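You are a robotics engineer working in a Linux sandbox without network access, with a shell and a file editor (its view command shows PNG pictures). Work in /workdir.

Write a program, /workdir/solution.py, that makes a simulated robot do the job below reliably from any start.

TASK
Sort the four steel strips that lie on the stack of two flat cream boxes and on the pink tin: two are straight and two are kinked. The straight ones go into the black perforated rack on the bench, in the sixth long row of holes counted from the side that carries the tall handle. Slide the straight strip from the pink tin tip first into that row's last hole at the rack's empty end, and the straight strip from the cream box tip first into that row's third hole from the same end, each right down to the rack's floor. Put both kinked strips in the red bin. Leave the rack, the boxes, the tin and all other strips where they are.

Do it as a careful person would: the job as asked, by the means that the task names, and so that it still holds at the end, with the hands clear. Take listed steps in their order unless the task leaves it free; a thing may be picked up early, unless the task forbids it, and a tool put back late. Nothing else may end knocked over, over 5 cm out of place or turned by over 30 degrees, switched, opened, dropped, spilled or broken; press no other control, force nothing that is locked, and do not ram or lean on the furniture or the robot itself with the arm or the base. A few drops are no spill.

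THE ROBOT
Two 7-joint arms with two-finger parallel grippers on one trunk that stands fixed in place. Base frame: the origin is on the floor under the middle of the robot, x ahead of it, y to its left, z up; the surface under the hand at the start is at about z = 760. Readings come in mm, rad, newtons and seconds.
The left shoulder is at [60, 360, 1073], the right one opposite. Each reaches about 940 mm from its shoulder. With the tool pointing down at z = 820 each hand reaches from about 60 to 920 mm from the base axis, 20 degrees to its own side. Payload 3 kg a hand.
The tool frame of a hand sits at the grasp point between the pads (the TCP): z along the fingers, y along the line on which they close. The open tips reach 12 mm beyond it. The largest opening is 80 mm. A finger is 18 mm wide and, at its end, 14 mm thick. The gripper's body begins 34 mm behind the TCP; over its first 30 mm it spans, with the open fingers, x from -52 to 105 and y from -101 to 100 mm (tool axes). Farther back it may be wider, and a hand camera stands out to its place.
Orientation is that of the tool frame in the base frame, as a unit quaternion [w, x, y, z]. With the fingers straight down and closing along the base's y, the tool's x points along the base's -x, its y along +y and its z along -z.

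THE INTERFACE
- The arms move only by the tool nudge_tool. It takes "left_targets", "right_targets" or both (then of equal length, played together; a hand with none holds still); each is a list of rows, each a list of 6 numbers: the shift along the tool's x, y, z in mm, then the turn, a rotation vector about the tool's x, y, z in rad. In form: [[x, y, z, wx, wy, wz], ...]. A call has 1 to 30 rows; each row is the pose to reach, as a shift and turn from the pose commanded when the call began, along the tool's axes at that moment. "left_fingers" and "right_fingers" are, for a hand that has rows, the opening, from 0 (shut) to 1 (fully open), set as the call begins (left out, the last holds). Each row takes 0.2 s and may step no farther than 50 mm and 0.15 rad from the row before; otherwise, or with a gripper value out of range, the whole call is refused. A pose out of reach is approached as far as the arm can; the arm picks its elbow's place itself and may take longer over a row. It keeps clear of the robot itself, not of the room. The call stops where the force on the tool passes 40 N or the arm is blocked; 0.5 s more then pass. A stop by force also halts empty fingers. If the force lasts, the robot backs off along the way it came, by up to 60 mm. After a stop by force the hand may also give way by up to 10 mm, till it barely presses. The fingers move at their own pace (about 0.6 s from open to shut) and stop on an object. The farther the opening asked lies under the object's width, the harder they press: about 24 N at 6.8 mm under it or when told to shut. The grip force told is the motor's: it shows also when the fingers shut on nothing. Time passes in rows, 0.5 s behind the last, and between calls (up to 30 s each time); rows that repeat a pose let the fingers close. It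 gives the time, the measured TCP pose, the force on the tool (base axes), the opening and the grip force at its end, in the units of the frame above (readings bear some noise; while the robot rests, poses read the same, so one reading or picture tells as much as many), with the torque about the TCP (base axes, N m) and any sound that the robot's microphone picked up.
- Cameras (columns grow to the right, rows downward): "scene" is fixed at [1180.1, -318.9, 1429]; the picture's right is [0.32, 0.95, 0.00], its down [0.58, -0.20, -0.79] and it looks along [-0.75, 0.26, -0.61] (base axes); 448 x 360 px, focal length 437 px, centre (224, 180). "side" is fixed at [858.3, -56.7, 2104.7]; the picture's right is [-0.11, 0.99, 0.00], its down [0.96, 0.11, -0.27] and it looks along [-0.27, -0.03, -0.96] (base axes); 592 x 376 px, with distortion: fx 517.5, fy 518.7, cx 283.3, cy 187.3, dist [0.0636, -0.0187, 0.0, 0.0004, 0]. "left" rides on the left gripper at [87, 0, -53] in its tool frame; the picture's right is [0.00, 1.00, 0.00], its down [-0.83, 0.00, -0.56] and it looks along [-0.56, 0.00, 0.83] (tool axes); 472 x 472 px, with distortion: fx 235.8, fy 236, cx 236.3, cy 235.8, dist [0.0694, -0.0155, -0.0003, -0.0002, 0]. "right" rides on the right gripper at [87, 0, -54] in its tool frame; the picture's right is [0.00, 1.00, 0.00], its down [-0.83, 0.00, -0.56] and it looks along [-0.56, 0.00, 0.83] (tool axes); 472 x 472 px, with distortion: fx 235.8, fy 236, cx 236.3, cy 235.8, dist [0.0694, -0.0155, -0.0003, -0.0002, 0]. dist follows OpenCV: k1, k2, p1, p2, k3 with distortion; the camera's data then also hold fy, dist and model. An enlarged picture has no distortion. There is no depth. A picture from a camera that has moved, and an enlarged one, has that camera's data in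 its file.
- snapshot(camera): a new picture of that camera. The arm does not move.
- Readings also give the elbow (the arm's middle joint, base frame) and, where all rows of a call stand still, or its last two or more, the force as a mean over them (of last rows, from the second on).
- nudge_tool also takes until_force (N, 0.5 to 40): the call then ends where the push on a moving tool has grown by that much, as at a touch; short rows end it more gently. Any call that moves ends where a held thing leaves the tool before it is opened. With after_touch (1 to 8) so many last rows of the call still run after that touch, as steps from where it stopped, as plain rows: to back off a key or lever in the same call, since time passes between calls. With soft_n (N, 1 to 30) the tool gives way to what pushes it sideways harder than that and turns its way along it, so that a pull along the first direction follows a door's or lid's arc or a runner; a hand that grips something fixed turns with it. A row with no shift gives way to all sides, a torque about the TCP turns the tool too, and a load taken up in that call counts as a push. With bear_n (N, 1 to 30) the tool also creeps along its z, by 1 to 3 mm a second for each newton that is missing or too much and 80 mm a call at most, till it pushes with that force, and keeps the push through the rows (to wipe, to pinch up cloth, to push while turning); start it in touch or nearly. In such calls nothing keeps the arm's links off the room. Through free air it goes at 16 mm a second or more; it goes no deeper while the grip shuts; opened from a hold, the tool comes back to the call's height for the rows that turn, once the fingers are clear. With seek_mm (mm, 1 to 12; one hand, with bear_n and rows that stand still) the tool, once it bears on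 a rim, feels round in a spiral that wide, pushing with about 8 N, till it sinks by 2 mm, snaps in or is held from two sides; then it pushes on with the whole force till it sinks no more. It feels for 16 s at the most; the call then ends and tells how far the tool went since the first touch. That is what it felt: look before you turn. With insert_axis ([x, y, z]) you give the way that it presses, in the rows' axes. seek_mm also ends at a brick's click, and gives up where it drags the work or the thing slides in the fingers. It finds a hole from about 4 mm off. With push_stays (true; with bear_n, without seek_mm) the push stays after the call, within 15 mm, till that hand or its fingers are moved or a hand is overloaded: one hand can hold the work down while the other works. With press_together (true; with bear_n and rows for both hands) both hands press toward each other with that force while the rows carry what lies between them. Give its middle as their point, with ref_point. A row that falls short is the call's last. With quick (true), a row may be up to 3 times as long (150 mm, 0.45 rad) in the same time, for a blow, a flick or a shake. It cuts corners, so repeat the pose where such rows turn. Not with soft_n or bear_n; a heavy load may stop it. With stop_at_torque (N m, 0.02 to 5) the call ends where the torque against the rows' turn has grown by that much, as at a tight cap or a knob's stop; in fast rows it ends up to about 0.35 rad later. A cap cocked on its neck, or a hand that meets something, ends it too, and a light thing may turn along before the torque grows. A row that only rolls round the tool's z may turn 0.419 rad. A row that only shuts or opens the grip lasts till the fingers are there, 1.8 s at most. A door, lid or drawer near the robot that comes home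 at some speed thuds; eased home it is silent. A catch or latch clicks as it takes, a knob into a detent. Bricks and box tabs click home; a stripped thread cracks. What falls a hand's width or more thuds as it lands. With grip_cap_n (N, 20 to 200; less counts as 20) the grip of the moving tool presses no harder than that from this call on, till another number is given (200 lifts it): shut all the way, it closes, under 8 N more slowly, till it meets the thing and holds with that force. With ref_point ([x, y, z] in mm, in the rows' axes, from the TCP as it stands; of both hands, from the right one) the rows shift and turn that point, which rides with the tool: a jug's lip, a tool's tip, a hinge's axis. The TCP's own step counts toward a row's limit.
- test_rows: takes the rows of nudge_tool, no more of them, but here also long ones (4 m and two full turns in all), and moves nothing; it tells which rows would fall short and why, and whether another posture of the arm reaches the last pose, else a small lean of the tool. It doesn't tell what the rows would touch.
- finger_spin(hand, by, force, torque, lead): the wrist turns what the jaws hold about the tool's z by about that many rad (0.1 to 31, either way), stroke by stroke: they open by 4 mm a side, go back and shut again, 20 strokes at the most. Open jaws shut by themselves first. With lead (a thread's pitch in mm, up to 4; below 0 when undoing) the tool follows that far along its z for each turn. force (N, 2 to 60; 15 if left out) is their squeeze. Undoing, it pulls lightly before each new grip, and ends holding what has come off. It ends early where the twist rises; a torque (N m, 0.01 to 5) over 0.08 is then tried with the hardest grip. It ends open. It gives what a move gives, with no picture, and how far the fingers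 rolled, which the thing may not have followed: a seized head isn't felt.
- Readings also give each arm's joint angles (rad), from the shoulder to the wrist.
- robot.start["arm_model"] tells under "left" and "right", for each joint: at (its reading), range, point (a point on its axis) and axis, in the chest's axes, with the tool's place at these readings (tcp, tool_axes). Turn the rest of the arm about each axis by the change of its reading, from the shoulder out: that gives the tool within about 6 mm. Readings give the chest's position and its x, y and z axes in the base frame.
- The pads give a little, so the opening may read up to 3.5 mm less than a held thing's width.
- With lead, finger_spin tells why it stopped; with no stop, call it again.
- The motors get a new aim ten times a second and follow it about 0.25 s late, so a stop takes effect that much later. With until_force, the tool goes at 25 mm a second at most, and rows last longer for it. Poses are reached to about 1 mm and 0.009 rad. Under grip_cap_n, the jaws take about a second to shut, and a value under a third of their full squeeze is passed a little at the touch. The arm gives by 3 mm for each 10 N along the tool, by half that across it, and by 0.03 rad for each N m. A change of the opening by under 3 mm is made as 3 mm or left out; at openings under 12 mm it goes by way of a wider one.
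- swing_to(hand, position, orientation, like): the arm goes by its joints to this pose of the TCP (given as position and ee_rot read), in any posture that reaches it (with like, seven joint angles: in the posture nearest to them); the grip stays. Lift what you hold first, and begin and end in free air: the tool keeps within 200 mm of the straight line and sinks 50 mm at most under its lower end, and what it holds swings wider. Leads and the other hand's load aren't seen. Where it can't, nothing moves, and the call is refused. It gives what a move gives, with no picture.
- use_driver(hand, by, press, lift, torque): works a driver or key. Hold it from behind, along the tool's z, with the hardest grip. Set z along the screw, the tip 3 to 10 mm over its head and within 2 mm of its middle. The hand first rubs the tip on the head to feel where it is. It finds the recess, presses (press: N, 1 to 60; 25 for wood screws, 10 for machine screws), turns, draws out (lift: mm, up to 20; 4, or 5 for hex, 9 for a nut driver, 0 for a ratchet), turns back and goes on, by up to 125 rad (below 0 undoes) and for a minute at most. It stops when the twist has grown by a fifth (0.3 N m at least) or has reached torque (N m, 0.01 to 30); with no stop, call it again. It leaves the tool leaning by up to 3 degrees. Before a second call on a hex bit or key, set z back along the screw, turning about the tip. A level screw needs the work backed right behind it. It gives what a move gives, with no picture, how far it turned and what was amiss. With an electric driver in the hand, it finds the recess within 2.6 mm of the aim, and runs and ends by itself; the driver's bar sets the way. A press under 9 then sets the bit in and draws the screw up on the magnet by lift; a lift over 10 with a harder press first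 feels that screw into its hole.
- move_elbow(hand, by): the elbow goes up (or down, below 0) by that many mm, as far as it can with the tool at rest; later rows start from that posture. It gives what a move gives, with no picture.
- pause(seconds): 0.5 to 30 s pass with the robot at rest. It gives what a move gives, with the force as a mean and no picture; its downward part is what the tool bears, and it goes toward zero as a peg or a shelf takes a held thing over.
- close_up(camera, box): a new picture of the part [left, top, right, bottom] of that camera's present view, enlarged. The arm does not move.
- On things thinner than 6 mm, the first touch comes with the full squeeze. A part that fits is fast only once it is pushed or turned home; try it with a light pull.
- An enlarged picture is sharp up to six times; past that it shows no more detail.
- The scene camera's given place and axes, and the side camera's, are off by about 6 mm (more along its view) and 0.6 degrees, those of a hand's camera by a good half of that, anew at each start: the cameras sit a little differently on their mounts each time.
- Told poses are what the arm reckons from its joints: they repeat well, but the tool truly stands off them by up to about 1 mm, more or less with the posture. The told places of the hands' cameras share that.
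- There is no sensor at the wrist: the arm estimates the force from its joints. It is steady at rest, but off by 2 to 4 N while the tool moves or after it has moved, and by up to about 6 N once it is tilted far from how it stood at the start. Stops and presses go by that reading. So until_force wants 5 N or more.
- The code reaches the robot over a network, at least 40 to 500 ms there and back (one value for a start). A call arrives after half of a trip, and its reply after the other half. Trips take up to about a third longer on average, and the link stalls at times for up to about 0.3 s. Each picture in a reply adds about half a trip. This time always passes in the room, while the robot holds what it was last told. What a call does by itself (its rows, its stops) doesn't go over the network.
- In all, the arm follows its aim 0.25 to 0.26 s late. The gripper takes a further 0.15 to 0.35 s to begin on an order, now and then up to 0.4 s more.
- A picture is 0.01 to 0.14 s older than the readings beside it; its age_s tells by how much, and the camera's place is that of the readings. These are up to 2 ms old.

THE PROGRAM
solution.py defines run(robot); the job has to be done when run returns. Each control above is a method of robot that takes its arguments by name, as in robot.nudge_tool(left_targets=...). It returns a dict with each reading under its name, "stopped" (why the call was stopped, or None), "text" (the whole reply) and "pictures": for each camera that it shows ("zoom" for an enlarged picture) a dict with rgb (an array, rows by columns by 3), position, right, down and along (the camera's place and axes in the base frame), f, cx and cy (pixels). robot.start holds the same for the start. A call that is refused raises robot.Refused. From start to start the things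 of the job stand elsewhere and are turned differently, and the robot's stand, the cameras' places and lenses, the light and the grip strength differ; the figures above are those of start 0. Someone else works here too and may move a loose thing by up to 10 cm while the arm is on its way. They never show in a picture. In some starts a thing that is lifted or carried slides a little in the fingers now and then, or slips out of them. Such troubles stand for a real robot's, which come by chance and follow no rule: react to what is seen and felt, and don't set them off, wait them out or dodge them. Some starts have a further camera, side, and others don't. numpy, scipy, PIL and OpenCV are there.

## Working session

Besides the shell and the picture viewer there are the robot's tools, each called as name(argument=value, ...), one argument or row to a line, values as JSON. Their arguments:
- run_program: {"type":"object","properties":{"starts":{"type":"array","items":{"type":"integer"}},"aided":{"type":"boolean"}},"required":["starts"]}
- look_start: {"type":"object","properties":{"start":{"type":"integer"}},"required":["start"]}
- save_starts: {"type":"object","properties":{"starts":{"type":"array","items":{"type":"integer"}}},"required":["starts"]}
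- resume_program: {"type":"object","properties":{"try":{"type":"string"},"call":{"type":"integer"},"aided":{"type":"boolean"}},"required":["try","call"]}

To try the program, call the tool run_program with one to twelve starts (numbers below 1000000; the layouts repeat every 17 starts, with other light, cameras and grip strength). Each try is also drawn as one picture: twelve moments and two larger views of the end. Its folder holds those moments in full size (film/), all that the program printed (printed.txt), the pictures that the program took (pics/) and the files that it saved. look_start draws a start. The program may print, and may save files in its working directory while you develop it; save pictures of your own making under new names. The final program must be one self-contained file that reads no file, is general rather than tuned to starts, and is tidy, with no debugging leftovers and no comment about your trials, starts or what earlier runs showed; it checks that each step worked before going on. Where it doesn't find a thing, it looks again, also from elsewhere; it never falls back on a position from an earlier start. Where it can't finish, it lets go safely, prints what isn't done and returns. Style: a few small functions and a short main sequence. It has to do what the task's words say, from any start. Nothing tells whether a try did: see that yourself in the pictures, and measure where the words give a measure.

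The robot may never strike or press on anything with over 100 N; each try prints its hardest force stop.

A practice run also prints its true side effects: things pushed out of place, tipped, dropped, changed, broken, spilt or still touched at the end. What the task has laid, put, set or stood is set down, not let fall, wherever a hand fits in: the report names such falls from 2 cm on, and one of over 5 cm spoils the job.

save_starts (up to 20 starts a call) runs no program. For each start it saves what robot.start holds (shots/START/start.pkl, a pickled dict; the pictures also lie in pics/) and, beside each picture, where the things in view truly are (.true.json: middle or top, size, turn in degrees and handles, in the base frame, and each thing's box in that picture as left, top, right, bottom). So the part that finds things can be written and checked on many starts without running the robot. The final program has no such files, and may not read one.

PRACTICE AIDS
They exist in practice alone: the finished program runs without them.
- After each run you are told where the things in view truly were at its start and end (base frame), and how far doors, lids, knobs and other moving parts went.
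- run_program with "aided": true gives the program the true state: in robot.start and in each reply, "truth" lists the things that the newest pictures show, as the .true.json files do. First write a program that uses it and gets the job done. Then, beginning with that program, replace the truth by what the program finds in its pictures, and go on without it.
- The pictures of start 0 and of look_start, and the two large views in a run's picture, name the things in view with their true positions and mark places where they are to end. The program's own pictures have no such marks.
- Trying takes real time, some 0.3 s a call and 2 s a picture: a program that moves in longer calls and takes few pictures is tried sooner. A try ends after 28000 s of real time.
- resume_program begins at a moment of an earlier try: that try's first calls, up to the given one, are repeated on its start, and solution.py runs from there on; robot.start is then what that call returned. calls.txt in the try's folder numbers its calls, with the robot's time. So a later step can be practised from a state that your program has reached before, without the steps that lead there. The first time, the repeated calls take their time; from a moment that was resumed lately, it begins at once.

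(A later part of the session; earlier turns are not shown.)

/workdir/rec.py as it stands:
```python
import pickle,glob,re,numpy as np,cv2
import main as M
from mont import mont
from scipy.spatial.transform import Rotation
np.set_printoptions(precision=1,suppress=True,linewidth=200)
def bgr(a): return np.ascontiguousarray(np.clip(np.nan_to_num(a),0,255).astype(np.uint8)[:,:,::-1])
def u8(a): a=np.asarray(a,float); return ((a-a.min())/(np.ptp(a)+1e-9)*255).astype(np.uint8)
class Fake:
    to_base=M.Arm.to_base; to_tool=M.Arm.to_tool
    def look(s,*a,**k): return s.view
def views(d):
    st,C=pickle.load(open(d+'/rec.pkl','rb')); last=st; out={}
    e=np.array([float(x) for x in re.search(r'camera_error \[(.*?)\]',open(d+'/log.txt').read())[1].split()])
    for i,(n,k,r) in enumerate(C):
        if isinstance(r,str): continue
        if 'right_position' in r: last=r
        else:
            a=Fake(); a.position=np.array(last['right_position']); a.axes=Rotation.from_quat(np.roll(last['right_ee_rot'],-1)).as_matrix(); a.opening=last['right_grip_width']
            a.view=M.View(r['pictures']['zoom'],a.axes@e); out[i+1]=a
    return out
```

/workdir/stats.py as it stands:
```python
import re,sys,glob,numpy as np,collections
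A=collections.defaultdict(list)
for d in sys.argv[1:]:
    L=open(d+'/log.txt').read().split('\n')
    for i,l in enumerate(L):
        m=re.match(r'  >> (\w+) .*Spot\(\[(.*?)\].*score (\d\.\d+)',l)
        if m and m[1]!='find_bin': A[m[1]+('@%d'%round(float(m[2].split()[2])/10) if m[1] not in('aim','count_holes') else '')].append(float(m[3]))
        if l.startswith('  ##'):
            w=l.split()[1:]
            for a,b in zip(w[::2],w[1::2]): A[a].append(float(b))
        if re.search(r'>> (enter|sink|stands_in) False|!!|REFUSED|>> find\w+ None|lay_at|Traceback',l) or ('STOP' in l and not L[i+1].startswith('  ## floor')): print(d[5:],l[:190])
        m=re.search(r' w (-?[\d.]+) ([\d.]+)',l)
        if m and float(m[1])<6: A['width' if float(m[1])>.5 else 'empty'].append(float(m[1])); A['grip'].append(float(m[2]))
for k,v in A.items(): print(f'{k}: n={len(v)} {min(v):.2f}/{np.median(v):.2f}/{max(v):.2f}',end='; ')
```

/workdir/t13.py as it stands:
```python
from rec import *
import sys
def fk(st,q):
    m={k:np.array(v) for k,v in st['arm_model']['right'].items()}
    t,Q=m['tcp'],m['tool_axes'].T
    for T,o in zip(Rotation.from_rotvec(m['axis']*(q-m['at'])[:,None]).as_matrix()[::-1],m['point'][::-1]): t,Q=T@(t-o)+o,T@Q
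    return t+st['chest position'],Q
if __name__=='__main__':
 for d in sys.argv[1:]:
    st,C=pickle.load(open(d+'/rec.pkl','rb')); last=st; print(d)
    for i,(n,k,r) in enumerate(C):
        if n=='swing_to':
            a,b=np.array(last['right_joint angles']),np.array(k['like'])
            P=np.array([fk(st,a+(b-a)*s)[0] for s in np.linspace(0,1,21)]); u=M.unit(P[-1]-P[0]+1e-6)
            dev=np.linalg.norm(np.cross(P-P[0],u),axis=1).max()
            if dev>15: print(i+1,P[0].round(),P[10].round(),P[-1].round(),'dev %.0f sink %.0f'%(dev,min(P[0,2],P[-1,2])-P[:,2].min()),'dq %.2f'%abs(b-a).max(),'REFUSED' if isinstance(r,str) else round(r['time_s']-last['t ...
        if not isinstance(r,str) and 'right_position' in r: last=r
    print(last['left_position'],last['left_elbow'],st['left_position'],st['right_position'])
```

```bash
cd /workdir && ls runs | tail -20 && python3 stats.py runs/014_* | head -50; python3 t13.py runs/014_start1013 | tail -40
```

```text
009_start7
009_start8
009_start9
010_start1001
011_start1002
011_start1003
011_start1004
011_start1005
011_start1006
011_start1007
011_start1008
011_start1009
011_start1010
011_start1011
011_start1012
011_start1013
012_start1013
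013_start1013
014_start1010
014_start1013
014_start1013 43 swing_to REFUSED it found no way there; nothing moved [543.9901724369944, 291.5572044492393, 957.5]
014_start1013 45 swing_to REFUSED it found no way there; nothing moved [543.9901724369944, 291.5572044492393, 957.5]
014_start1013 46 swing_to REFUSED it found no way there; nothing moved [455.6450862184972, 251.02860222461965, 1103.1]
014_start1013   !! ready_strip Refused('it found no way there; nothing moved')
014_start1013   !! put_in_rack Refused('it found no way there; nothing moved')
014_start1013 54 swing_to REFUSED it found no way there; nothing moved [543.0499564732304, 291.55098931966415, 957.5]
014_start1013 56 swing_to REFUSED it found no way there; nothing moved [543.0499564732304, 291.55098931966415, 957.5]
014_start1013 57 swing_to REFUSED it found no way there; nothing moved [455.0249782366152, 251.0754946598321, 1103.6]
014_start1013   !! ready_strip Refused('it found no way there; nothing moved')
014_start1013   !! put_in_rack Refused('it found no way there; nothing moved')
014_start1013 65 swing_to REFUSED it found no way there; nothing moved [543.5370623742781, 292.00797250008884, 957.5]
014_start1013 67 swing_to REFUSED it found no way there; nothing moved [543.5370623742781, 292.00797250008884, 957.5]
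014_start1013 68 swing_to REFUSED it found no way there; nothing moved [455.51853118713905, 251.40398625004443, 1102.85]
014_start1013   !! ready_strip Refused('it found no way there; nothing moved')
014_start1013   !! put_in_rack Refused('it found no way there; nothing moved')
014_start1013 74 swing_to REFUSED it found no way there; nothing moved [542.443697539712, 221.7564251728674, 957.5]
014_start1013 76 swing_to REFUSED it found no way there; nothing moved [542.443697539712, 221.7564251728674, 957.5]
014_start1013 78 swing_to REFUSED it found no way there; nothing moved [542.443697539712, 221.7564251728674, 957.5]
014_start1013   !! ready_strip Refused('it found no way there; nothing moved')
014_start1013   !! put_in_bin Refused('it found no way there; nothing moved')
014_start1013 84 swing_to REFUSED it found no way there; nothing moved [542.600988193303, 222.14874396911148, 957.5]
014_start1013 86 swing_to REFUSED it found no way there; nothing moved [542.600988193303, 222.14874396911148, 957.5]
014_start1013 88 swing_to REFUSED it found no way there; nothing moved [542.600988193303, 222.14874396911148, 957.5]
014_start1013   !! ready_strip Refused('it found no way there; nothing moved')
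014_start1013   !! put_in_bin Refused('it found no way there; nothing moved')
014_start1013 94 swing_to REFUSED it found no way there; nothing moved [542.7013838548344, 221.7441020020825, 957.5]
014_start1013 96 swing_to REFUSED it found no way there; nothing moved [542.7013838548344, 221.7441020020825, 957.5]
014_start1013 98 swing_to REFUSED it found no way there; nothing moved [542.7013838548344, 221.7441020020825, 957.5]
014_start1013   !! ready_strip Refused('it found no way there; nothing moved')
014_start1013   !! put_in_bin Refused('it found no way there; nothing moved')
014_start1013 104 swing_to REFUSED it found no way there; nothing moved [542.9009881933031, 221.64874396911148, 957.5]
014_start1013 106 swing_to REFUSED it found no way there; nothing moved [542.9009881933031, 221.64874396911148, 957.5]
014_start1013 108 swing_to REFUSED it found no way there; nothing moved [542.9009881933031, 221.64874396911148, 957.5]
014_start1013   !! ready_strip Refused('it found no way there; nothing moved')
014_start1013   !! put_in_bin Refused('it found no way there; nothing moved')
014_start1013 114 swing_to REFUSED it found no way there; nothing moved [542.2009161441708, 222.147946206823, 957.5]
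014_start1013 116 swing_to REFUSED it found no way there; nothing moved [542.2009161441708, 222.147946206823, 957.5]
014_start1013 118 swing_to REFUSED it found no way there; nothing moved [542.2009161441708, 222.147946206823, 957.5]
014_start1013   !! ready_strip Refused('it found no way there; nothing moved')
014_start1013   !! put_in_bin Refused('it found no way there; nothing moved')
014_start1013 124 swing_to REFUSED it found no way there; nothing moved [543.5982885652243, 221.74488746119368, 957.5]
014_start1013 126 swing_to REFUSED it found no way there; nothing moved [543.5982885652243, 221.74488746119368, 957.5]
014_start1013 128 swing_to REFUSED it found no way there; nothing moved [543.5982885652243, 221.74488746119368, 957.5]
014_start1013   !! ready_strip Refused('it found no way there; nothing moved')
014_start1013   !! put_in_bin Refused('it found no way there; nothing moved')
find_top@86: n=14 0.88/0.89/1.14; handle: n=6 0.39/0.41/0.55; find_rack@83: n=6 0.64/0.69/0.73; find_top@88: n=2 0.71/0.76/0.80; neck: n=6 3.13/7.10/10.01; shift: n=6 -0.50/0.00/1.25; examine@88: n=4 0.45/0.54/0.63; overhang876: n=2 11.40/12.35/13.30; ready_strip@88: n=2 0.45/0.46/0.46; width: n=53 3.40/3.50/3.50; grip: n=55 0.00/18.70/22.90; count_holes: n=3 0.80/0.80/0.83; trace80: n=10 0.69/0.74/0.78; aim: n=3 0.63/0.63/0.63; entry: n=3 0.58/0.84/1.15; floor: n=3 -0.60/-0.20/0.30; trace45: n=3 0.72/0.77/0.78; examine@86: n=6 0.70/0.72/0.78; overhang856: n=3 17.50/19.50/20.20; ready_strip@86: n=3 0.70/0.73/0.75; binres: n=4 0.91/1.13/1.33; empty: n=2 0.00/0.00/0.00; runs/014_start1013
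2 [ 622. -175. 1098.] [ 556.   -9. 1138.] [ 430.  130. 1180.] dev 32 sink 0 dq 0.63 2.0
4 [ 429.  130. 1179.] [ 569.  183. 1047.] [607. 271. 916.] dev 51 sink 0 dq 2.46 4.5
6 [607. 271. 916.] [ 651.  147. 1053.] [ 600.   60. 1180.] dev 49 sink 0 dq 2.26 4.1
11 [ 432.  130. 1180.] [ 537.   99. 1084.] [626.  37. 978.] dev 18 sink 0 dq 0.45 3.3
13 [625.  38. 978.] [633.   1. 988.] [516.  41. 983.] dev 38 sink 4 dq 1.83 4.6
22 [ 515.   41. 1033.] [ 686.   31. 1042.] [ 808.   -1. 1020.] dev 22 sink 0 dq 1.41 4.2
38 [ 774.  -12. 1022.] [ 716.   55. 1083.] [ 600.   60. 1180.] dev 41 sink 0 dq 1.53 2.9
43 [ 429.  130. 1180.] [ 478.  228. 1082.] [521. 265. 953.] dev 34 sink 0 dq 0.91 REFUSED
54 [ 431.  129. 1180.] [ 478.  228. 1082.] [521. 266. 953.] dev 34 sink 0 dq 0.91 REFUSED
65 [ 431.  130. 1180.] [ 479.  228. 1082.] [521. 266. 953.] dev 34 sink 0 dq 0.91 REFUSED
74 [ 430.  129. 1179.] [ 495.  199. 1085.] [540. 220. 957.] dev 32 sink 0 dq 0.91 REFUSED
76 [ 446.  176. 1129.] [ 498.  214. 1051.] [540. 220. 957.] dev 18 sink 0 dq 0.71 REFUSED
84 [ 430.  130. 1180.] [ 492.  202. 1083.] [540. 220. 957.] dev 32 sink 0 dq 0.91 REFUSED
86 [ 447.  176. 1129.] [ 496.  215. 1050.] [540. 220. 957.] dev 19 sink 0 dq 0.70 REFUSED
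94 [ 431.  131. 1180.] [ 493.  202. 1084.] [541. 220. 957.] dev 32 sink 0 dq 0.90 REFUSED
96 [ 447.  177. 1128.] [ 497.  215. 1050.] [541. 220. 957.] dev 19 sink 0 dq 0.70 REFUSED
104 [ 430.  130. 1179.] [ 494.  201. 1084.] [541. 219. 957.] dev 31 sink 0 dq 0.90 REFUSED
106 [ 446.  177. 1128.] [ 497.  215. 1049.] [541. 219. 957.] dev 18 sink 0 dq 0.70 REFUSED
114 [ 431.  130. 1180.] [ 494.  201. 1085.] [540. 220. 957.] dev 31 sink 0 dq 0.90 REFUSED
116 [ 447.  175. 1129.] [ 498.  214. 1051.] [540. 220. 957.] dev 19 sink 0 dq 0.71 REFUSED
124 [ 430.  130. 1180.] [ 495.  200. 1085.] [541. 219. 957.] dev 32 sink 0 dq 0.91 REFUSED
126 [ 447.  174. 1130.] [ 499.  213. 1051.] [541. 219. 957.] dev 19 sink 0 dq 0.71 REFUSED
[400.1, 559.8, 1200.0] [-42.0, 374.1, 1383.0] [512.6, 219.9, 1115.1] [621.5, -174.9, 1096.9]
```

```bash
cd /workdir && cat -n main.py | sed -n 1,360p
```

```text
     1	"""Sorts four steel strips: the straight ones into the rack, the kinked ones into the red bin.
     2	
     3	The right arm does the work, guided by its own camera. Lengths are in mm, angles in degrees.
     4	"""
     5	import math
     6	from collections import namedtuple
     7	
     8	import cv2
     9	import numpy as np
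    10	from scipy import ndimage
    11	from scipy.optimize import least_squares
    12	from scipy.spatial.transform import Rotation
    13	
    14	# The things: their sizes, and the heights of their surfaces.
    15	BENCH = 760
    16	LENGTH, NECK = 104.5, 7  # of a strip, and from the end of its head to its neck
    17	PLATE, RACK_DEPTH = BENCH + 70, 40
    18	ROWS, ROW_GAP, PITCH, HOLE_RADIUS = 13, 11.45, 13.15, 4.65
    19	TARGET_ROW = 6
    20	BIN_CORNERS = np.array([(i * x, j * y, BENCH + z) for x, y, z in ((74, 117, 124), (66, 105, 0))
    21	                        for i in (-1, 1) for j in (-1, 1)])
    22	
    23	# The hand.
    24	PAD = np.array([0.9, 45, 1.3])  # middle of a wide open finger pad, in the tool frame
    25	SLANT = 43  # lean of the fingers on a straight strip; the rest of a right angle then stands it up
    26	APPROACH = -64  # yaw of the hand against the rows, which keeps it off the handle and the rack
    27	LOOKOUTS = [(430, 130, -15), (600, 60, 0), (520, -60, -10), (450, 320, -15),
    28	            (540, -300, -15), (420, -450, -15), (660, -380, -15)]  # x, y, lean
    29	UP = np.array([0, 0, 1.0])
    30	
    31	
    32	class Failed(Exception):
    33	    """A step did not work out."""
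    34	
    35	
    36	# ---------------------------------------------------------------- geometry
    37	
    38	def unit(vector):
    39	    return np.asarray(vector, float) / np.linalg.norm(vector)
    40	
    41	
    42	def heading(yaw):
    43	    return np.array([np.cos(np.radians(yaw)), np.sin(np.radians(yaw)), 0])
    44	
    45	
    46	def wrap(angle, period=360):
    47	    return (angle + period / 2) % period - period / 2
    48	
    49	
    50	def turn(axis, angle):
    51	    return Rotation.from_rotvec(np.radians(angle) * axis).as_matrix()
    52	
    53	
    54	def facing(yaw, lean, camera_ahead=False):
    55	    """Tool axes with the fingers down, leaning toward yaw."""
    56	    side = 1 if camera_ahead else -1
    57	    return turn(UP, yaw) @ turn(heading(90), -lean) @ np.diag([side, -side, -1])
    58	
    59	
    60	def square(centre, half):
    61	    return np.array([centre + half * np.array([i, j, 0]) for i in (-1, 1) for j in (-1, 1)])
    62	
    63	
    64	class View:
    65	    """A picture together with the camera that took it."""
    66	
    67	    def __init__(self, picture, shift=0):
    68	        self.rgb = picture['rgb']
    69	        self.eye = np.array(picture['position']) + shift
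    70	        lens = [[picture['f'], 0, picture['cx']], [0, picture['f'], picture['cy']], [0, 0, 1]]
    71	        self.matrix = np.array(lens) @ [picture[axis] for axis in ('right', 'down', 'along')]
    72	
    73	    def pixels(self, points):
    74	        seen = (points - self.eye) @ self.matrix.T
    75	        return seen[..., :2] / np.maximum(seen[..., 2:], 1)
    76	
    77	    def ray(self, pixel):
    78	        return unit(np.linalg.solve(self.matrix, [*pixel, 1]))
    79	
    80	    def at_height(self, ray, height):
    81	        return self.eye + ray * (height - self.eye[2]) / ray[2]
    82	
    83	    def patch(self, origin, down, rows, right, columns):
    84	        """The picture redrawn on a plane, at the given distances along two of its axes."""
    85	        grid = origin + np.outer(rows, down)[:, None] + np.outer(columns, right)
    86	        blank = np.median(self.rgb[::8, ::8], (0, 1)).tolist()
    87	        return cv2.remap(self.rgb, self.pixels(grid).astype(np.float32), None, cv2.INTER_LINEAR, borderValue=blank)
    88	
    89	
    90	# ---------------------------------------------------------------- the arm
    91	
    92	class Arm:
    93	    def __init__(self, robot, side):
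    94	        self.robot, self.side = robot, side
    95	        self.camera_error, self.taken_at = np.zeros(3), None
    96	        self.read(robot.start)
    97	        self.camera = View(robot.start['pictures'][side])  # kept in the tool frame
    98	        self.camera.eye = self.to_tool(self.camera.eye)
    99	        self.camera.matrix = self.camera.matrix @ self.axes
   100	
   101	    def read(self, reply):
   102	        self.position = np.array(reply[self.side + '_position'])
   103	        self.axes = Rotation.from_quat(np.roll(reply[self.side + '_ee_rot'], -1)).as_matrix()
   104	        self.opening = reply[self.side + '_grip_width']
   105	        self.holds = 0.5 < self.opening < 6
   106	        return not reply.get('stopped')
   107	
   108	    def to_base(self, points):
   109	        return self.position + points @ self.axes.T
   110	
   111	    def to_tool(self, points):
   112	        return (points - self.position) @ self.axes
   113	
   114	    def posture(self, position, axes):
   115	        """Joint angles that reach a pose with the elbow up and far from the limits."""
   116	        model = {key: np.array(value) for key, value in self.robot.start['arm_model'][self.side].items()}
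   117	        goal = position - self.robot.start['chest position']
   118	        middle, play = model['range'].mean(1), np.ptp(model['range'], axis=1) / 2
   119	
   120	        def miss(angles):
   121	            tcp, tool = model['tcp'], model['tool_axes'].T
   122	            turns = Rotation.from_rotvec(model['axis'] * (angles - model['at'])[:, None]).as_matrix()
   123	            for joint, point in zip(turns[::-1], model['point'][::-1]):
   124	                tcp, tool = joint @ (tcp - point) + point, joint @ tool
   125	            return np.r_[tcp - goal, 200 * (tool - axes).ravel(), 3 * angles[2], 2 * ((angles - middle) / play) ** 3]
   126	
   127	        x, y, _ = goal - model['point'][0]
   128	        seeds = [[np.arctan2(y, x) * model['axis'][0, 2], 0.4, 0, 2, wrist, 0.8, -0.8] for wrist in (-1.8, 0, 1.8)]
   129	        fits = [least_squares(miss, seed, bounds=model['range'].T, max_nfev=40) for seed in seeds]
   130	        return min(fits, key=lambda fit: fit.cost).x
   131	
   132	    def swing(self, position, axes, detours=2):
   133	        """Goes to a pose through free air, by way of a higher point if the direct way is refused."""
   134	        quaternion = np.roll(Rotation.from_matrix(axes).as_quat(), 1)
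   135	        try:
   136	            reply = self.robot.swing_to(hand=self.side, position=position.tolist(), orientation=quaternion.tolist(),
   137	                                        like=self.posture(position, axes).tolist())
   138	        except self.robot.Refused:
   139	            if not detours:
   140	                raise
   141	            self.swing((self.position + position) / 2 + [-40, 0, 60], axes, detours - 1)
   142	            self.swing(position, axes, detours - 1)
   143	        else:
   144	            if not self.read(reply):
   145	                raise Failed('the arm was stopped on its way')
   146	
   147	    def move(self, position, axes=None, step=25, rest=0, fingers=None, **options):
   148	        """Goes to a pose in a straight line; False if it was stopped on the way."""
   149	        shift = self.to_tool(position)
   150	        twist = Rotation.from_matrix(self.axes.T @ (self.axes if axes is None else axes)).as_rotvec()
   151	        count = int(min(1 + max(np.linalg.norm(shift) / step, np.linalg.norm(twist) / 0.12), 30 - rest))
   152	        shares = np.minimum(np.arange(1, count + rest + 1) / count, 1)
   153	        options[self.side + '_targets'] = np.outer(shares, np.r_[shift, twist]).tolist()
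   154	        if fingers is not None:
   155	            options[self.side + '_fingers'] = fingers
   156	        return self.read(self.robot.nudge_tool(**options))
   157	
   158	    def set_fingers(self, opening):
   159	        self.move(self.position, rest=6, fingers=opening, grip_cap_n=20)
   160	
   161	    def look(self, points=None, margin=12):
   162	        """A new picture, enlarged round the given points."""
   163	        size = len(self.camera.rgb)
   164	        middle, half = np.full(2, size / 2), size / 2
   165	        if points is not None:
   166	            pixels = self.camera.pixels(self.to_tool(points) - self.camera_error)
   167	            half = min(half, np.ptp(pixels, axis=0).max() / 2 + margin)
   168	            middle = np.clip((pixels.min(0) + pixels.max(0)) / 2, half, size - half)
   169	        reply = self.robot.close_up(camera=self.side, box=np.r_[middle - half, middle + half].tolist())
   170	        return View(reply['pictures']['zoom'], self.axes @ self.camera_error)
   171	
   172	
   173	# ---------------------------------------------------------------- finding level things
   174	
   175	def shade(rgb):
   176	    return np.log(rgb.astype(np.float32) + 12)
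   177	
   178	
   179	def lightness(rgb):
   180	    return shade(rgb).min(2)
   181	
   182	
   183	def pinkness(rgb):
   184	    red, green, blue = cv2.split(rgb.astype(np.float32))
   185	    return np.clip(np.minimum(red - green, 2 * blue - 0.7 * red) / 60, 0, 1)
   186	
   187	
   188	def thinness(rgb):
   189	    return np.tanh(np.linalg.norm(shade(rgb) - shade(cv2.medianBlur(rgb, 19)), axis=2) / 0.3)
   190	
   191	
   192	def edginess(rgb):
   193	    slopes = np.gradient(cv2.GaussianBlur(shade(rgb), (0, 0), 0.7), axis=(0, 1))
   194	    return np.tanh(np.linalg.norm(np.dstack(slopes), axis=2) / 0.1)
   195	
   196	
   197	def roundness(rgb):
   198	    """High where the colour differs from that of a whole ring round it, as in a hole."""
   199	    image = cv2.GaussianBlur(shade(rgb), (0, 0), 1.5)
   200	    ring = (np.roll(image, np.round(8.6 * heading(yaw)[:2]).astype(int), (0, 1)) for yaw in range(0, 360, 15))
   201	    contrast = np.min([np.linalg.norm(side - image, axis=2) for side in ring], 0)
   202	    return np.clip(ndimage.grey_opening(contrast, 3) / 0.04 - 0.5, 0, 1)
   203	
   204	
   205	def rectangle(length, width):
   206	    def stencil(u, v):
   207	        out = np.maximum(abs(u) - length / 2, abs(v) - width / 2)
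   208	        return (out < 0) & (out > -25), (out > 0) & (out < 15)
   209	    return stencil
   210	
   211	
   212	def wire(*corners):
   213	    def stencil(u, v):
   214	        spot, gaps = np.dstack([u, v]), []
   215	        for a, b in zip(np.array(corners), np.array(corners[1:])):
   216	            share = np.clip((spot - a) @ (b - a) / ((b - a) @ (b - a)), 0, 1)
   217	            gaps.append(np.linalg.norm(spot - a - share[..., None] * (b - a), axis=2))
   218	        gap = np.min(gaps, 0)
   219	        return gap < 1.8, (gap > 3) & (gap < 6)
   220	    return stencil
   221	
   222	
   223	def dark_bar(u, v):
   224	    along = (u > 10) & (u < 110)
   225	    return along & (abs(v) > 9) & (abs(v) < 20), along & (abs(v) < 5)
   226	
   227	
   228	def lattice(u, v):
   229	    """Row, number in that row and distance of the nearest point of the rack's grid of holes.
   230	
   231	    u runs from the target row's last hole into the rack, v away from the side with the handle.
   232	    """
   233	    row = np.round(v / ROW_GAP)
   234	    number = np.round(u / PITCH - row % 2 / 2)
   235	    return row + TARGET_ROW, number + 1, np.hypot(u - (number + row % 2 / 2) * PITCH, v - row * ROW_GAP)
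   236	
   237	
   238	def rack_end(u, v):
   239	    row, number, gap = lattice(u, v)
   240	    points = (gap < 1.6) & (row >= 0) & (row <= ROWS + 1) & (number >= 0) & (number <= 5)
   241	    holes = points & (row >= 1) & (row <= ROWS) & (number >= 1)
   242	    return holes, points & ~holes
   243	
   244	
   245	def hole_rims(u, v):
   246	    row, number, gap = lattice(u, v)
   247	    near = (abs(row - TARGET_ROW) <= 3) & (number >= 1) & (number <= 4)
   248	    return near & (abs(gap - HOLE_RADIUS) < 0.4), near & (gap > HOLE_RADIUS + 0.6)
   249	
   250	
   251	# A stencil tells where the feature should be high and where low; least is the lowest difference that counts.
   252	Pattern = namedtuple('Pattern', 'stencil feature radius cell least')
   253	Spot = namedtuple('Spot', 'place yaw score pattern', defaults=(0, 0, None))
   254	Support = namedtuple('Support', 'pattern size height')
   255	BOX = Support(Pattern(rectangle(220, 300), lightness, 210, 3, 0.55), np.array([220, 300]), BENCH + 96)
   256	TIN = Support(Pattern(rectangle(80, 80), pinkness, 80, 2, 0.35), np.array([80, 80]), BENCH + 116)
   257	STRAIGHT = [Pattern(wire((-51, 0), (51, 0)), thinness, 60, 0.75, 0.3)]
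   258	KINKED = [Pattern(wire((-51, 0), (18, 0), (50, side)), thinness, 63, 0.75, 0.3) for side in (-20, 20)]
   259	RACK_END = Pattern(rack_end, roundness, 114, 0.75, 0.5)
   260	HOLE_RIMS = Pattern(hole_rims, edginess, 66, 0.3, 0.3)
   261	HANDLE = Pattern(dark_bar, lightness, 115, 1.5, 0.2)
   262	
   263	
   264	def best(spots):
   265	    return max(filter(None, spots), key=lambda spot: spot.score, default=None)
   266	
   267	
   268	def match(view, pattern, near, reach, turns):
   269	    """Where a pattern fits best, within reach of a spot and turned from it by one of turns; or None."""
   270	    size = round(pattern.radius / pattern.cell)
   271	    slack = np.round(np.broadcast_to(reach, 2) / pattern.cell)
   272	    rows, columns = (np.arange(-size - more, size + more + 1) * pattern.cell for more in slack)
   273	    axes = np.array([heading(near.yaw), heading(near.yaw + 90)])
   274	    image = pattern.feature(view.patch(near.place, axes[0], rows, axes[1], columns))
   275	    high, low = pattern.stencil(*np.mgrid[-size:size + 1, -size:size + 1] * pattern.cell)
   276	    weights = (high / high.sum() - low / low.sum()).astype(np.float32)
   277	    spots = []
   278	    for angle in turns:
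   279	        turned = cv2.warpAffine(weights, cv2.getRotationMatrix2D((size, size), float(angle), 1), weights.shape)
   280	        _, score, _, index = cv2.minMaxLoc(cv2.matchTemplate(image, turned, cv2.TM_CCORR))
   281	        spots.append(Spot(near.place + (index[::-1] - slack) * pattern.cell @ axes, near.yaw + angle, score, pattern))
   282	    return best(spot for spot in spots if spot.score > pattern.least)
   283	
   284	
   285	def search(arm, name, finder, first=0):
   286	    """Looks from one lookout after another till the finder finds its thing."""
   287	    for x, y, lean in sorted(LOOKOUTS, key=lambda lookout: math.dist(lookout, LOOKOUTS[first])):
   288	        arm.swing(np.array([x, y, BENCH + 420.0]), facing(0, lean))
   289	        found = finder(arm)
   290	        if found:
   291	            return found
   292	    raise Failed(f'{name} is not to be seen')
   293	
   294	
   295	def find_below(view, pattern, height, turns):
   296	    return match(view, pattern, Spot(np.array([view.eye[0] + 200, view.eye[1], height])), 300, turns)
   297	
   298	
   299	def find_top(arm, support=BOX):
   300	    return find_below(arm.look(), support.pattern, support.height, range(-90, 90, 3))
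   301	
   302	
   303	def find_rack(arm):
   304	    """The target row's last hole at the empty end, provided the handle stands on the side it is counted from."""
   305	    view = arm.look()
   306	    rack = find_below(view, RACK_END, PLATE, range(0, 360, 2))
   307	    if not rack:
   308	        return None
   309	    foot = rack.place + 316 * heading(rack.yaw) - TARGET_ROW * ROW_GAP * heading(rack.yaw + 90)
   310	    x, y, _ = foot - view.eye
   311	    return rack if match(view, HANDLE, Spot(foot, np.degrees(np.arctan2(y, x))), (0, 35), range(-6, 7, 2)) else None
   312	
   313	
   314	def find_bin(arm):
   315	    """Fits the bin's outline to the red in a new picture; its yaw is that of its short side."""
   316	    view = arm.look()
   317	    red, green, blue = cv2.split(cv2.blur(view.rgb, (3, 3)).astype(np.float32))
   318	    _, labels, stats, _ = cv2.connectedComponentsWithStats(np.uint8(red > 0.95 * (green + blue) + 10))
   319	    pixels = np.argwhere((labels > 0) & (stats[labels, cv2.CC_STAT_AREA] > 2000))[:, ::-1]
   320	    if not len(pixels):
   321	        return None
   322	    ways = np.array([heading(yaw)[:2] for yaw in range(0, 360, 10)]).T
   323	    extent = (pixels @ ways).max(0)
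   324	
   325	    def miss(pose):
   326	        return (view.pixels(BIN_CORNERS @ turn(UP, pose[2]).T + [*pose[:2], 0]) @ ways).max(0) - extent
   327	
   328	    x, y, _ = view.at_height(view.ray(pixels.mean(0)), BENCH + 90)
   329	    fit = min((least_squares(miss, [x, y, yaw], loss='soft_l1') for yaw in range(0, 180, 30)), key=lambda fit: fit.cost)
   330	    return Spot(np.array([*fit.x[:2], BENCH]), fit.x[2]) if np.median(abs(fit.fun)) < 5 else None
   331	
   332	
   333	def calibrate(arm):
   334	    """Finds where the camera really sits from how it sees the open pads against the box."""
   335	    box = search(arm, 'the box', find_top)
   336	    arm.swing(box.place + [50, 0, 60], facing(0, SLANT, camera_ahead=True))
   337	    pads = np.array([PAD, PAD * [1, -1, 1]])
   338	    view = arm.look(arm.to_base(pads), margin=60)
   339	    grey, expected = view.rgb.mean(2), view.pixels(arm.to_base(pads))
   340	    column, row = expected.mean(0).astype(int)
   341	    dark = ndimage.binary_opening(grey < 0.55 * np.median(grey[row - 40:row + 40, column - 60:column + 60]), iterations=3)
   342	    _, _, stats, middles = cv2.connectedComponentsWithStats(np.uint8(dark))
   343	    middles = middles[1:][stats[1:, cv2.CC_STAT_AREA] > 1500]
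   344	    rays = [view.ray(middle) @ arm.axes for pixel in expected for middle in middles if np.hypot(*(middle - pixel)) < 80]
   345	    if len(rays) != 2:
   346	        raise Failed('the finger pads are not to be seen')
   347	    across = [np.eye(3) - np.outer(ray, ray) for ray in rays]
   348	    arm.camera_error = np.linalg.solve(sum(across), across[0] @ pads[0] + across[1] @ pads[1]) - arm.camera.eye
   349	
   350	
   351	# ---------------------------------------------------------------- measuring strips
   352	
   353	def along_strip(view, start, end, steps, offsets):
   354	    """The picture redrawn along a line, and the direction across it."""
   355	    across = unit(np.cross(end - start, view.eye - start))
   356	    return cv2.GaussianBlur(shade(view.patch(start, unit(end - start), steps, across, offsets)), (0, 0), 1), across
   357	
   358	
   359	def jumps(view, start, end, width):
   360	    """Distances along a strip, and how sharply the colour changes at each."""
```

```bash
cd /workdir && cat -n main.py | sed -n 360,700p
```

```text
   360	    """Distances along a strip, and how sharply the colour changes at each."""
   361	    steps = np.arange(-20, 150, 0.25)
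   362	    image, _ = along_strip(view, start, end, steps, np.linspace(-0.2, 0.2, 7) * width)
   363	    return steps, np.linalg.norm(np.gradient(image, axis=0), axis=2).mean(1)
   364	
   365	
   366	def trace(view, start, end, width, shaft, slack=(2, 0.1)):
   367	    """Follows a strip that runs roughly from start toward end: where it starts and where it is last seen; or None."""
   368	    steps, offsets = np.arange(*shaft, 0.25), np.arange(-30, 30.1, 0.25)
   369	    image, across = along_strip(view, start, end, steps, offsets)
   370	    rough, edge = (np.tanh(np.linalg.norm(slope, axis=2) / 0.08) for slope in np.gradient(image, axis=(0, 1)))
   371	    edge, half = ndimage.maximum_filter1d(edge, 3), round(2 * width)
   372	    fit = np.minimum(np.roll(edge, half, 1), np.roll(edge, -half, 1)) - ndimage.uniform_filter1d(rough, 2 * half - 1)
   373	    lines = np.mgrid[-slack[0]:slack[0]:0.25, -slack[1]:slack[1]:0.0025].reshape(2, -1).T
   374	    columns = np.round((lines[:, :1] + lines[:, 1:] * steps - offsets[0]) / 0.25).astype(int)
   375	    scores = fit[np.arange(len(steps)), columns].mean(1)
   376	    if scores.max() < 0.25:
   377	        return None
   378	    offset, slope = lines[scores.argmax()]
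   379	    start, way = start + offset * across, unit(unit(end - start) + slope * across)
   380	    steps, jump = jumps(view, start, start + way, width)
   381	    grain = np.median(jump[(steps > shaft[0]) & (steps < shaft[1])])
   382	    first = np.argmax((steps > shaft[1]) & (jump > 0.04 + 3 * grain))
   383	    return np.array([start, start + way * steps[first + jump[first:first + 4].argmax()]]) if first else None
   384	
   385	
   386	def trace_held(arm, grip):
   387	    """A new picture of the strip in the jaws, and the part of it that is seen there."""
   388	    view = arm.look(arm.to_base(grip), margin=35)
   389	    seen = trace(view, *arm.to_base(grip), np.clip(arm.opening + 0.4, 1.8, 3.7), (22, 80))
   390	    if seen is None or not arm.holds:
   391	        raise Failed('the strip is not seen in the hand')
   392	    return view, seen
   393	
   394	
   395	def measure_grip(arm, grip):
   396	    """Head and tip of the strip in the jaws, in the tool frame, given where they were last known to be."""
   397	    view, (start, end) = trace_held(arm, grip)
   398	    steps, jump = jumps(view, start, end, arm.opening)
   399	    jump[abs(steps) > 8] = 0
   400	    head = start + unit(end - start) * (steps[jump.argmax()] if jump.max() > 0.15 else 0)
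   401	    ray = unit(end - view.eye)
   402	    nearest = view.eye + ray * (ray @ (head - view.eye))
   403	    tip = nearest + ray * np.sqrt(max(LENGTH ** 2 - math.dist(head, nearest) ** 2, 0))
   404	    return arm.to_tool(np.array([head, tip]))
   405	
   406	
   407	def orient(view, strip):
   408	    """Centres a lying straight strip between its ends, with its yaw from the end with the neck to the tip."""
   409	    way = heading(strip.yaw)
   410	    steps, jump = jumps(view, strip.place - way * LENGTH / 2, strip.place, 4)
   411	    shifts, blurred = np.arange(-6, 6, 0.25), ndimage.gaussian_filter1d(jump, 3)
   412	    shift = shifts[np.argmax(np.interp(shifts, steps, blurred) * np.interp(shifts + LENGTH, steps, blurred))]
   413	    near, far = (jump[abs(steps - shift - neck) < 2.5].mean() for neck in (NECK, LENGTH - NECK))
   414	    if max(near, far) < 2 * min(near, far):
   415	        raise Failed("the strip's head cannot be told from its tip")
   416	    return strip._replace(place=strip.place + way * shift, yaw=strip.yaw + (180 if far > near else 0))
   417	
   418	
   419	def examine(arm, strip, shapes):
   420	    """Looks closely at a lying strip, and makes sure that it is of the kind that is wanted."""
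   421	    view = arm.look(strip.place + np.outer([-75, 75], heading(strip.yaw)))
   422	    strip = best(match(view, shape, strip, 25, np.r_[-6:6.1:0.5, 174:186.1:0.5]) for shape in STRAIGHT + KINKED)
   423	    if not strip or strip.pattern not in shapes:
   424	        raise Failed('no such strip lies there')
   425	    return orient(view, strip) if shapes is STRAIGHT else strip
   426	
   427	
   428	# ---------------------------------------------------------------- taking a strip
   429	
   430	def find_strip(arm, support, shapes):
   431	    """The support's top and the best fit of the shapes on it; or None."""
   432	    top = find_top(arm, support)
   433	    if not top:
   434	        return None
   435	    view = arm.look(square(top.place, support.size.max() / 2 + 25))
   436	    level = top._replace(place=top.place + UP * 1.5)
   437	    strip = best(match(view, shape, level, support.size / 2 - 5, range(0, 360, 2)) for shape in shapes)
   438	    return strip and (top, strip)
   439	
   440	
   441	def overhang(point, top, support):
   442	    """How far a point lies beyond the edge of a support."""
   443	    return max(abs((point - top.place) @ turn(UP, top.yaw))[:2] - support.size / 2)
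   444	
   445	
   446	def free_edge(arm, top, support):
   447	    """A clear place for a strip that points away from the robot, with its head over the support's near edge."""
   448	    view = arm.look(square(top.place, support.size.max() / 2 + 25))
   449	    lanes = []
   450	    for y in range(-120, 121, 10):
   451	        line = top.place + [0, y, 0] + np.outer(np.arange(-200, 1), heading(0))
   452	        if overhang(line[-1], top, support) < -25:
   453	            edge = next(point for point in line if overhang(point, top, support) < 0)
   454	            lane = view.patch(edge, heading(0), np.arange(8, 70), heading(90), np.arange(-28, 28))
   455	            lanes.append(Spot(edge + heading(0) * (LENGTH / 2 - 17), score=-thinness(lane).mean() - abs(y) / 5000))
   456	    return best(lanes).place
   457	
   458	
   459	def lay_at(arm, strip, place):
   460	    """Pinches a strip that lies flat, and lays it down at a place, pointing away from the robot."""
   461	    yaw = strip.yaw % 180
   462	    arm.swing(strip.place + UP * 60, facing(yaw, 0))
   463	    arm.set_fingers(0.2)
   464	    arm.move(strip.place + UP * 18, step=10)
   465	    arm.move(strip.place + UP * 4, step=1, until_force=6)
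   466	    arm.move(arm.position + UP * 0.5)
   467	    height = arm.position[2] - place[2]
   468	    arm.set_fingers(0)
   469	    arm.move(arm.position + UP * 12, step=4)
   470	    for share in (0.5, 1):
   471	        arm.move(arm.position, facing(yaw - share * wrap(strip.yaw), 0))
   472	    arm.move(place + UP * (height + 12), step=15)
   473	    arm.move(place + UP * (height + 1), step=2, until_force=6)
   474	    arm.set_fingers(0.2)
   475	    arm.move(arm.position + UP * 80)
   476	
   477	
   478	def ready_strip(arm, support, shapes):
   479	    """Finds a strip whose head overhangs toward the robot; one that lies otherwise is first laid so."""
   480	    for _ in range(3):
   481	        top, strip = search(arm, 'the strip', lambda arm: find_strip(arm, support, shapes))
   482	        lookout = arm.position, arm.axes
   483	        arm.swing(strip.place + [60, 0, 100], facing(0, -20))
   484	        strip = examine(arm, strip, shapes)
   485	        if abs(wrap(strip.yaw)) < 20 and overhang(strip.place - heading(strip.yaw) * LENGTH / 2, top, support) > 7:
   486	            return strip
   487	        arm.swing(*lookout)
   488	        lay_at(arm, strip, free_edge(arm, top, support))
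   489	    raise Failed("the strip's head cannot be reached")
   490	
   491	
   492	def pick(arm, strip, shapes):
   493	    """Takes a strip by its overhanging head; gives its head and tip in the tool frame."""
   494	    lean, head = (SLANT, np.array([-5, 0, 3])) if shapes is STRAIGHT else (-8, np.array([7, 0, 8]))
   495	
   496	    def pose(height):
   497	        axes = facing(strip.yaw, lean, camera_ahead=lean > 0)
   498	        return strip.place - heading(strip.yaw) * LENGTH / 2 - axes @ head + UP * height, axes
   499	
   500	    arm.swing(*pose(100))
   501	    arm.move(*pose(35 if lean > 0 else 45), rest=2, fingers=1)
   502	    strip = examine(arm, strip, shapes)
   503	    if abs(wrap(strip.yaw)) > 30:
   504	        raise Failed('the strip has been turned')
   505	    arm.set_fingers(0.25)
   506	    arm.move(*pose(20))
   507	    arm.move(*pose(0), step=5, until_force=8)
   508	    arm.taken_at = arm.position, arm.axes
   509	    arm.set_fingers(0)
   510	    arm.move(*pose(30), step=10)
   511	    arm.move(*pose(150), step=20)
   512	    if not arm.holds:
   513	        raise Failed('the fingers did not get hold of the strip')
   514	    return np.array([head, head + heading(strip.yaw) @ pose(0)[1] * LENGTH])
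   515	
   516	
   517	def let_go(arm):
   518	    """Lifts the hand clear, and lays a strip that it still holds back where it took it."""
   519	    arm.move(np.r_[arm.position[:2], max(arm.position[2], BENCH + 250)], step=10)
   520	    if arm.holds:
   521	        position, axes = arm.taken_at
   522	        arm.swing(position + UP * 150, axes)
   523	        arm.move(position + UP * 30, axes)
   524	        arm.move(position + UP, axes, step=2, until_force=6)
   525	        arm.set_fingers(0.25)
   526	        arm.move(position + UP * 150)
   527	    arm.set_fingers(1)
   528	
   529	
   530	# ---------------------------------------------------------------- into the rack
   531	
   532	def hole_at(rack, number):
   533	    return rack.place + heading(rack.yaw) * PITCH * (number - 1)
   534	
   535	
   536	def refit_rack(view, pattern, rack, reach, turns, rises):
   537	    return best(match(view, pattern, Spot(np.r_[rack.place[:2], PLATE + rise], rack.yaw), reach, turns) for rise in rises)
   538	
   539	
   540	def count_holes(arm, rack):
   541	    """Counts the rows and the holes again, from right over the rack's empty end."""
   542	    arm.swing(rack.place + UP * 190 - heading(rack.yaw + APPROACH) * 10, facing(rack.yaw + APPROACH, 20))
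   543	    rack = refit_rack(arm.look(square(hole_at(rack, 3), 95)), RACK_END, rack, 50, range(-5, 6), (-2, 0, 2))
   544	    if not rack or rack.score < 0.75:
   545	        raise Failed("the rack's end is not where it was")
   546	    return rack
   547	
   548	
   549	def upright(rack, grip, tip, tilt=0):
   550	    """The pose that stands the strip on its tip at a point, with its head tilted toward the rack's end."""
   551	    axes = facing(rack.yaw + APPROACH, 90 - SLANT)
   552	    plumb = Rotation.from_rotvec(np.cross(axes @ unit(grip[1] - grip[0]), -UP)).as_matrix()
   553	    axes = turn(heading(rack.yaw - 90), tilt) @ plumb @ axes
   554	    return tip - axes @ grip[1], axes
   555	
   556	
   557	def aim(arm, rack, grip, number):
   558	    """Hovers with the tip over a hole till new measurements of strip and rack agree that it is there."""
   559	    for _ in range(4):
   560	        arm.move(*upright(rack, grip, hole_at(rack, number) + UP * 12), step=15, rest=1)
   561	        grip = measure_grip(arm, grip)
   562	        rack = refit_rack(arm.look(square(hole_at(rack, 2), 28)), HOLE_RIMS, rack, 5.5, (-1, 0, 1), np.r_[-4:4.1:0.5])
   563	        if not rack:
   564	            raise Failed('the holes are not to be seen')
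   565	        if math.dist(arm.to_base(grip[1]), hole_at(rack, number) + UP * 12) < 2:
   566	            break
   567	    return rack, grip
   568	
   569	
   570	def enter(arm, rack, grip, number):
   571	    """Lowers the tip into a hole, and tells whether the strip is seen to go into that very one."""
   572	    hole = hole_at(rack, number)
   573	    if not all(arm.move(*upright(rack, grip, hole + UP * height), step=1.5, until_force=6) for height in (4, -10)):
   574	        return False
   575	    view, (_, end) = trace_held(arm, grip)
   576	    near_rim = hole - heading(rack.yaw + APPROACH) * HOLE_RADIUS
   577	    return math.dist(view.at_height(end - view.eye, hole[2]), near_rim) < PITCH / 2
   578	
   579	
   580	def sink(arm, rack, grip, number, tilt):
   581	    """Slides the strip on to the floor, feeling for the hole in the lower plate; tells whether it got through."""
   582	    floor = hole_at(rack, number) - UP * RACK_DEPTH
   583	    for foot in [floor] + [floor + 2 * heading(yaw) for yaw in range(0, 360, 90)]:
   584	        if foot is not floor:
   585	            arm.move(arm.position + UP * 5, step=3)
   586	            arm.move(*upright(rack, grip, np.r_[foot[:2], arm.to_base(grip[1])[2]]), step=2)
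   587	        if arm.move(*upright(rack, grip, foot + UP * 5), step=1.5, until_force=6):
   588	            foot = foot + heading(rack.yaw) * np.radians(tilt) * RACK_DEPTH * 0.65
   589	            arm.move(*upright(rack, grip, foot + UP * 4, tilt), step=2)
   590	            arm.move(*upright(rack, grip, foot - UP * 6, tilt), step=1, until_force=6)
   591	            return True
   592	    return False
   593	
   594	
   595	def stands_in(arm, hole):
   596	    """Whether a strip is seen to stand in a hole, no higher than one that is down on the floor."""
   597	    view = arm.look(np.array([hole, hole + UP * 75]), margin=25)
   598	    traces = (trace(view, hole, hole + UP, width, (6, 45), slack=(5, 0.28)) for width in (3.7, 2.8, 2))
   599	    return any(seen is not None and seen[1, 2] < hole[2] - RACK_DEPTH + LENGTH + 4 for seen in traces)
   600	
   601	
   602	def put_in_rack(arm, support, number, tilt=0):
   603	    """Stands the straight strip from a support in a hole of the target row, counted from the empty end."""
   604	    rack = search(arm, 'the rack', find_rack, first=1)
   605	    grip = pick(arm, ready_strip(arm, support, STRAIGHT), STRAIGHT)
   606	    rack = count_holes(arm, rack)
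   607	    arm.swing(*upright(rack, grip, hole_at(rack, number) + UP * 85))
   608	    for _ in range(4):
   609	        rack, grip = aim(arm, rack, grip, number)
   610	        if enter(arm, rack, grip, number) and sink(arm, rack, grip, number, tilt):
   611	            break
   612	        arm.move(arm.position + UP * (PLATE + 12 - arm.to_base(grip[1])[2]), step=6)
   613	    else:
   614	        raise Failed('the strip does not go into its hole')
   615	    arm.set_fingers(0.3)
   616	    arm.move(arm.to_base(-60 * UP), step=15)
   617	    if not stands_in(arm, hole_at(rack, number)):
   618	        raise Failed('the strip is not seen to stand in its hole')
   619	    arm.move(arm.position + UP * 90, fingers=1)
   620	
   621	
   622	# ---------------------------------------------------------------- into the bin
   623	
   624	def over_bin(tray, height):
   625	    """The pose that holds a kinked strip across the bin, sloping down, with the hand's width along the bin."""
   626	    return tray.place - heading(tray.yaw) * 38 + UP * height, facing(tray.yaw, -28)
   627	
   628	
   629	def hover_over_bin(arm):
   630	    """Goes over the bin till a new picture from there shows it where the hand is."""
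   631	    tray = search(arm, 'the bin', find_bin, first=4)
   632	    tray = tray._replace(yaw=45 + wrap(tray.yaw - 45, 180))
   633	    for _ in range(4):
   634	        arm.swing(*over_bin(tray, 230))
   635	        seen = find_bin(arm) or search(arm, 'the bin', find_bin, first=4)
   636	        turned = wrap(seen.yaw - tray.yaw, 180)
   637	        tray = seen._replace(yaw=tray.yaw + turned)
   638	        if math.dist(arm.position, over_bin(tray, 230)[0]) < 10 and abs(turned) < 5:
   639	            return tray
   640	    raise Failed('the bin cannot be made out')
   641	
   642	
   643	def put_in_bin(arm):
   644	    """Lays a kinked strip from the box on the floor of the bin."""
   645	    pick(arm, ready_strip(arm, BOX, KINKED), KINKED)
   646	    for _ in range(3):
   647	        tray = hover_over_bin(arm)
   648	        if not arm.holds:
   649	            raise Failed('the strip slipped out of the hand')
   650	        arm.move(*over_bin(tray, 190))
   651	        if arm.move(*over_bin(tray, 70), step=5, until_force=10):
   652	            arm.move(*over_bin(tray, 45), step=4, until_force=7)
   653	            arm.set_fingers(0.25)
   654	        arm.move(*over_bin(tray, 225), step=20, fingers=None if arm.holds else 1)
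   655	        view = arm.look(square(tray.place, 90))
   656	        arm.set_fingers(0)
   657	        if not arm.holds:
   658	            break
   659	    floor = tray._replace(place=tray.place + UP * 6)
   660	    if arm.holds or not any(match(view, shape, floor, (40, 70), range(0, 360, 3)) for shape in KINKED):
   661	        raise Failed('the strip is not seen in the bin')
   662	    arm.set_fingers(1)
   663	
   664	
   665	# ---------------------------------------------------------------- the job
   666	
   667	def attempt(arm, name, step, *details):
   668	    """Tries a step up to three times, and says so if it stays undone."""
   669	    reasons = []
   670	    for _ in range(3):
   671	        try:
   672	            step(arm, *details)
   673	            return True
   674	        except (Failed, arm.robot.Refused) as reason:
   675	            reasons.append(str(reason))
   676	        try:
   677	            let_go(arm)
   678	        except (Failed, arm.robot.Refused) as reason:
   679	            reasons.append(f'the strip cannot be laid back: {reason}')
   680	            break
   681	    print(f'Not done: {name} ({"; ".join(reasons)})')
   682	    return False
   683	
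   684	
   685	def run(robot):
   686	    Arm(robot, 'left').move(np.array([400, 560, BENCH + 440]), step=40)  # out of the way
   687	    arm = Arm(robot, 'right')
   688	    if attempt(arm, 'all four strips', calibrate):
   689	        # The first strip is left leaning toward the rack's end, out of the fingers' way for the second.
   690	        attempt(arm, 'straight strip from the tin into the last hole', put_in_rack, TIN, 1, 5)
   691	        attempt(arm, 'straight strip from the box into the third hole', put_in_rack, BOX, 3)
   692	        attempt(arm, 'first kinked strip into the bin', put_in_bin)
   693	        attempt(arm, 'second kinked strip into the bin', put_in_bin)
```

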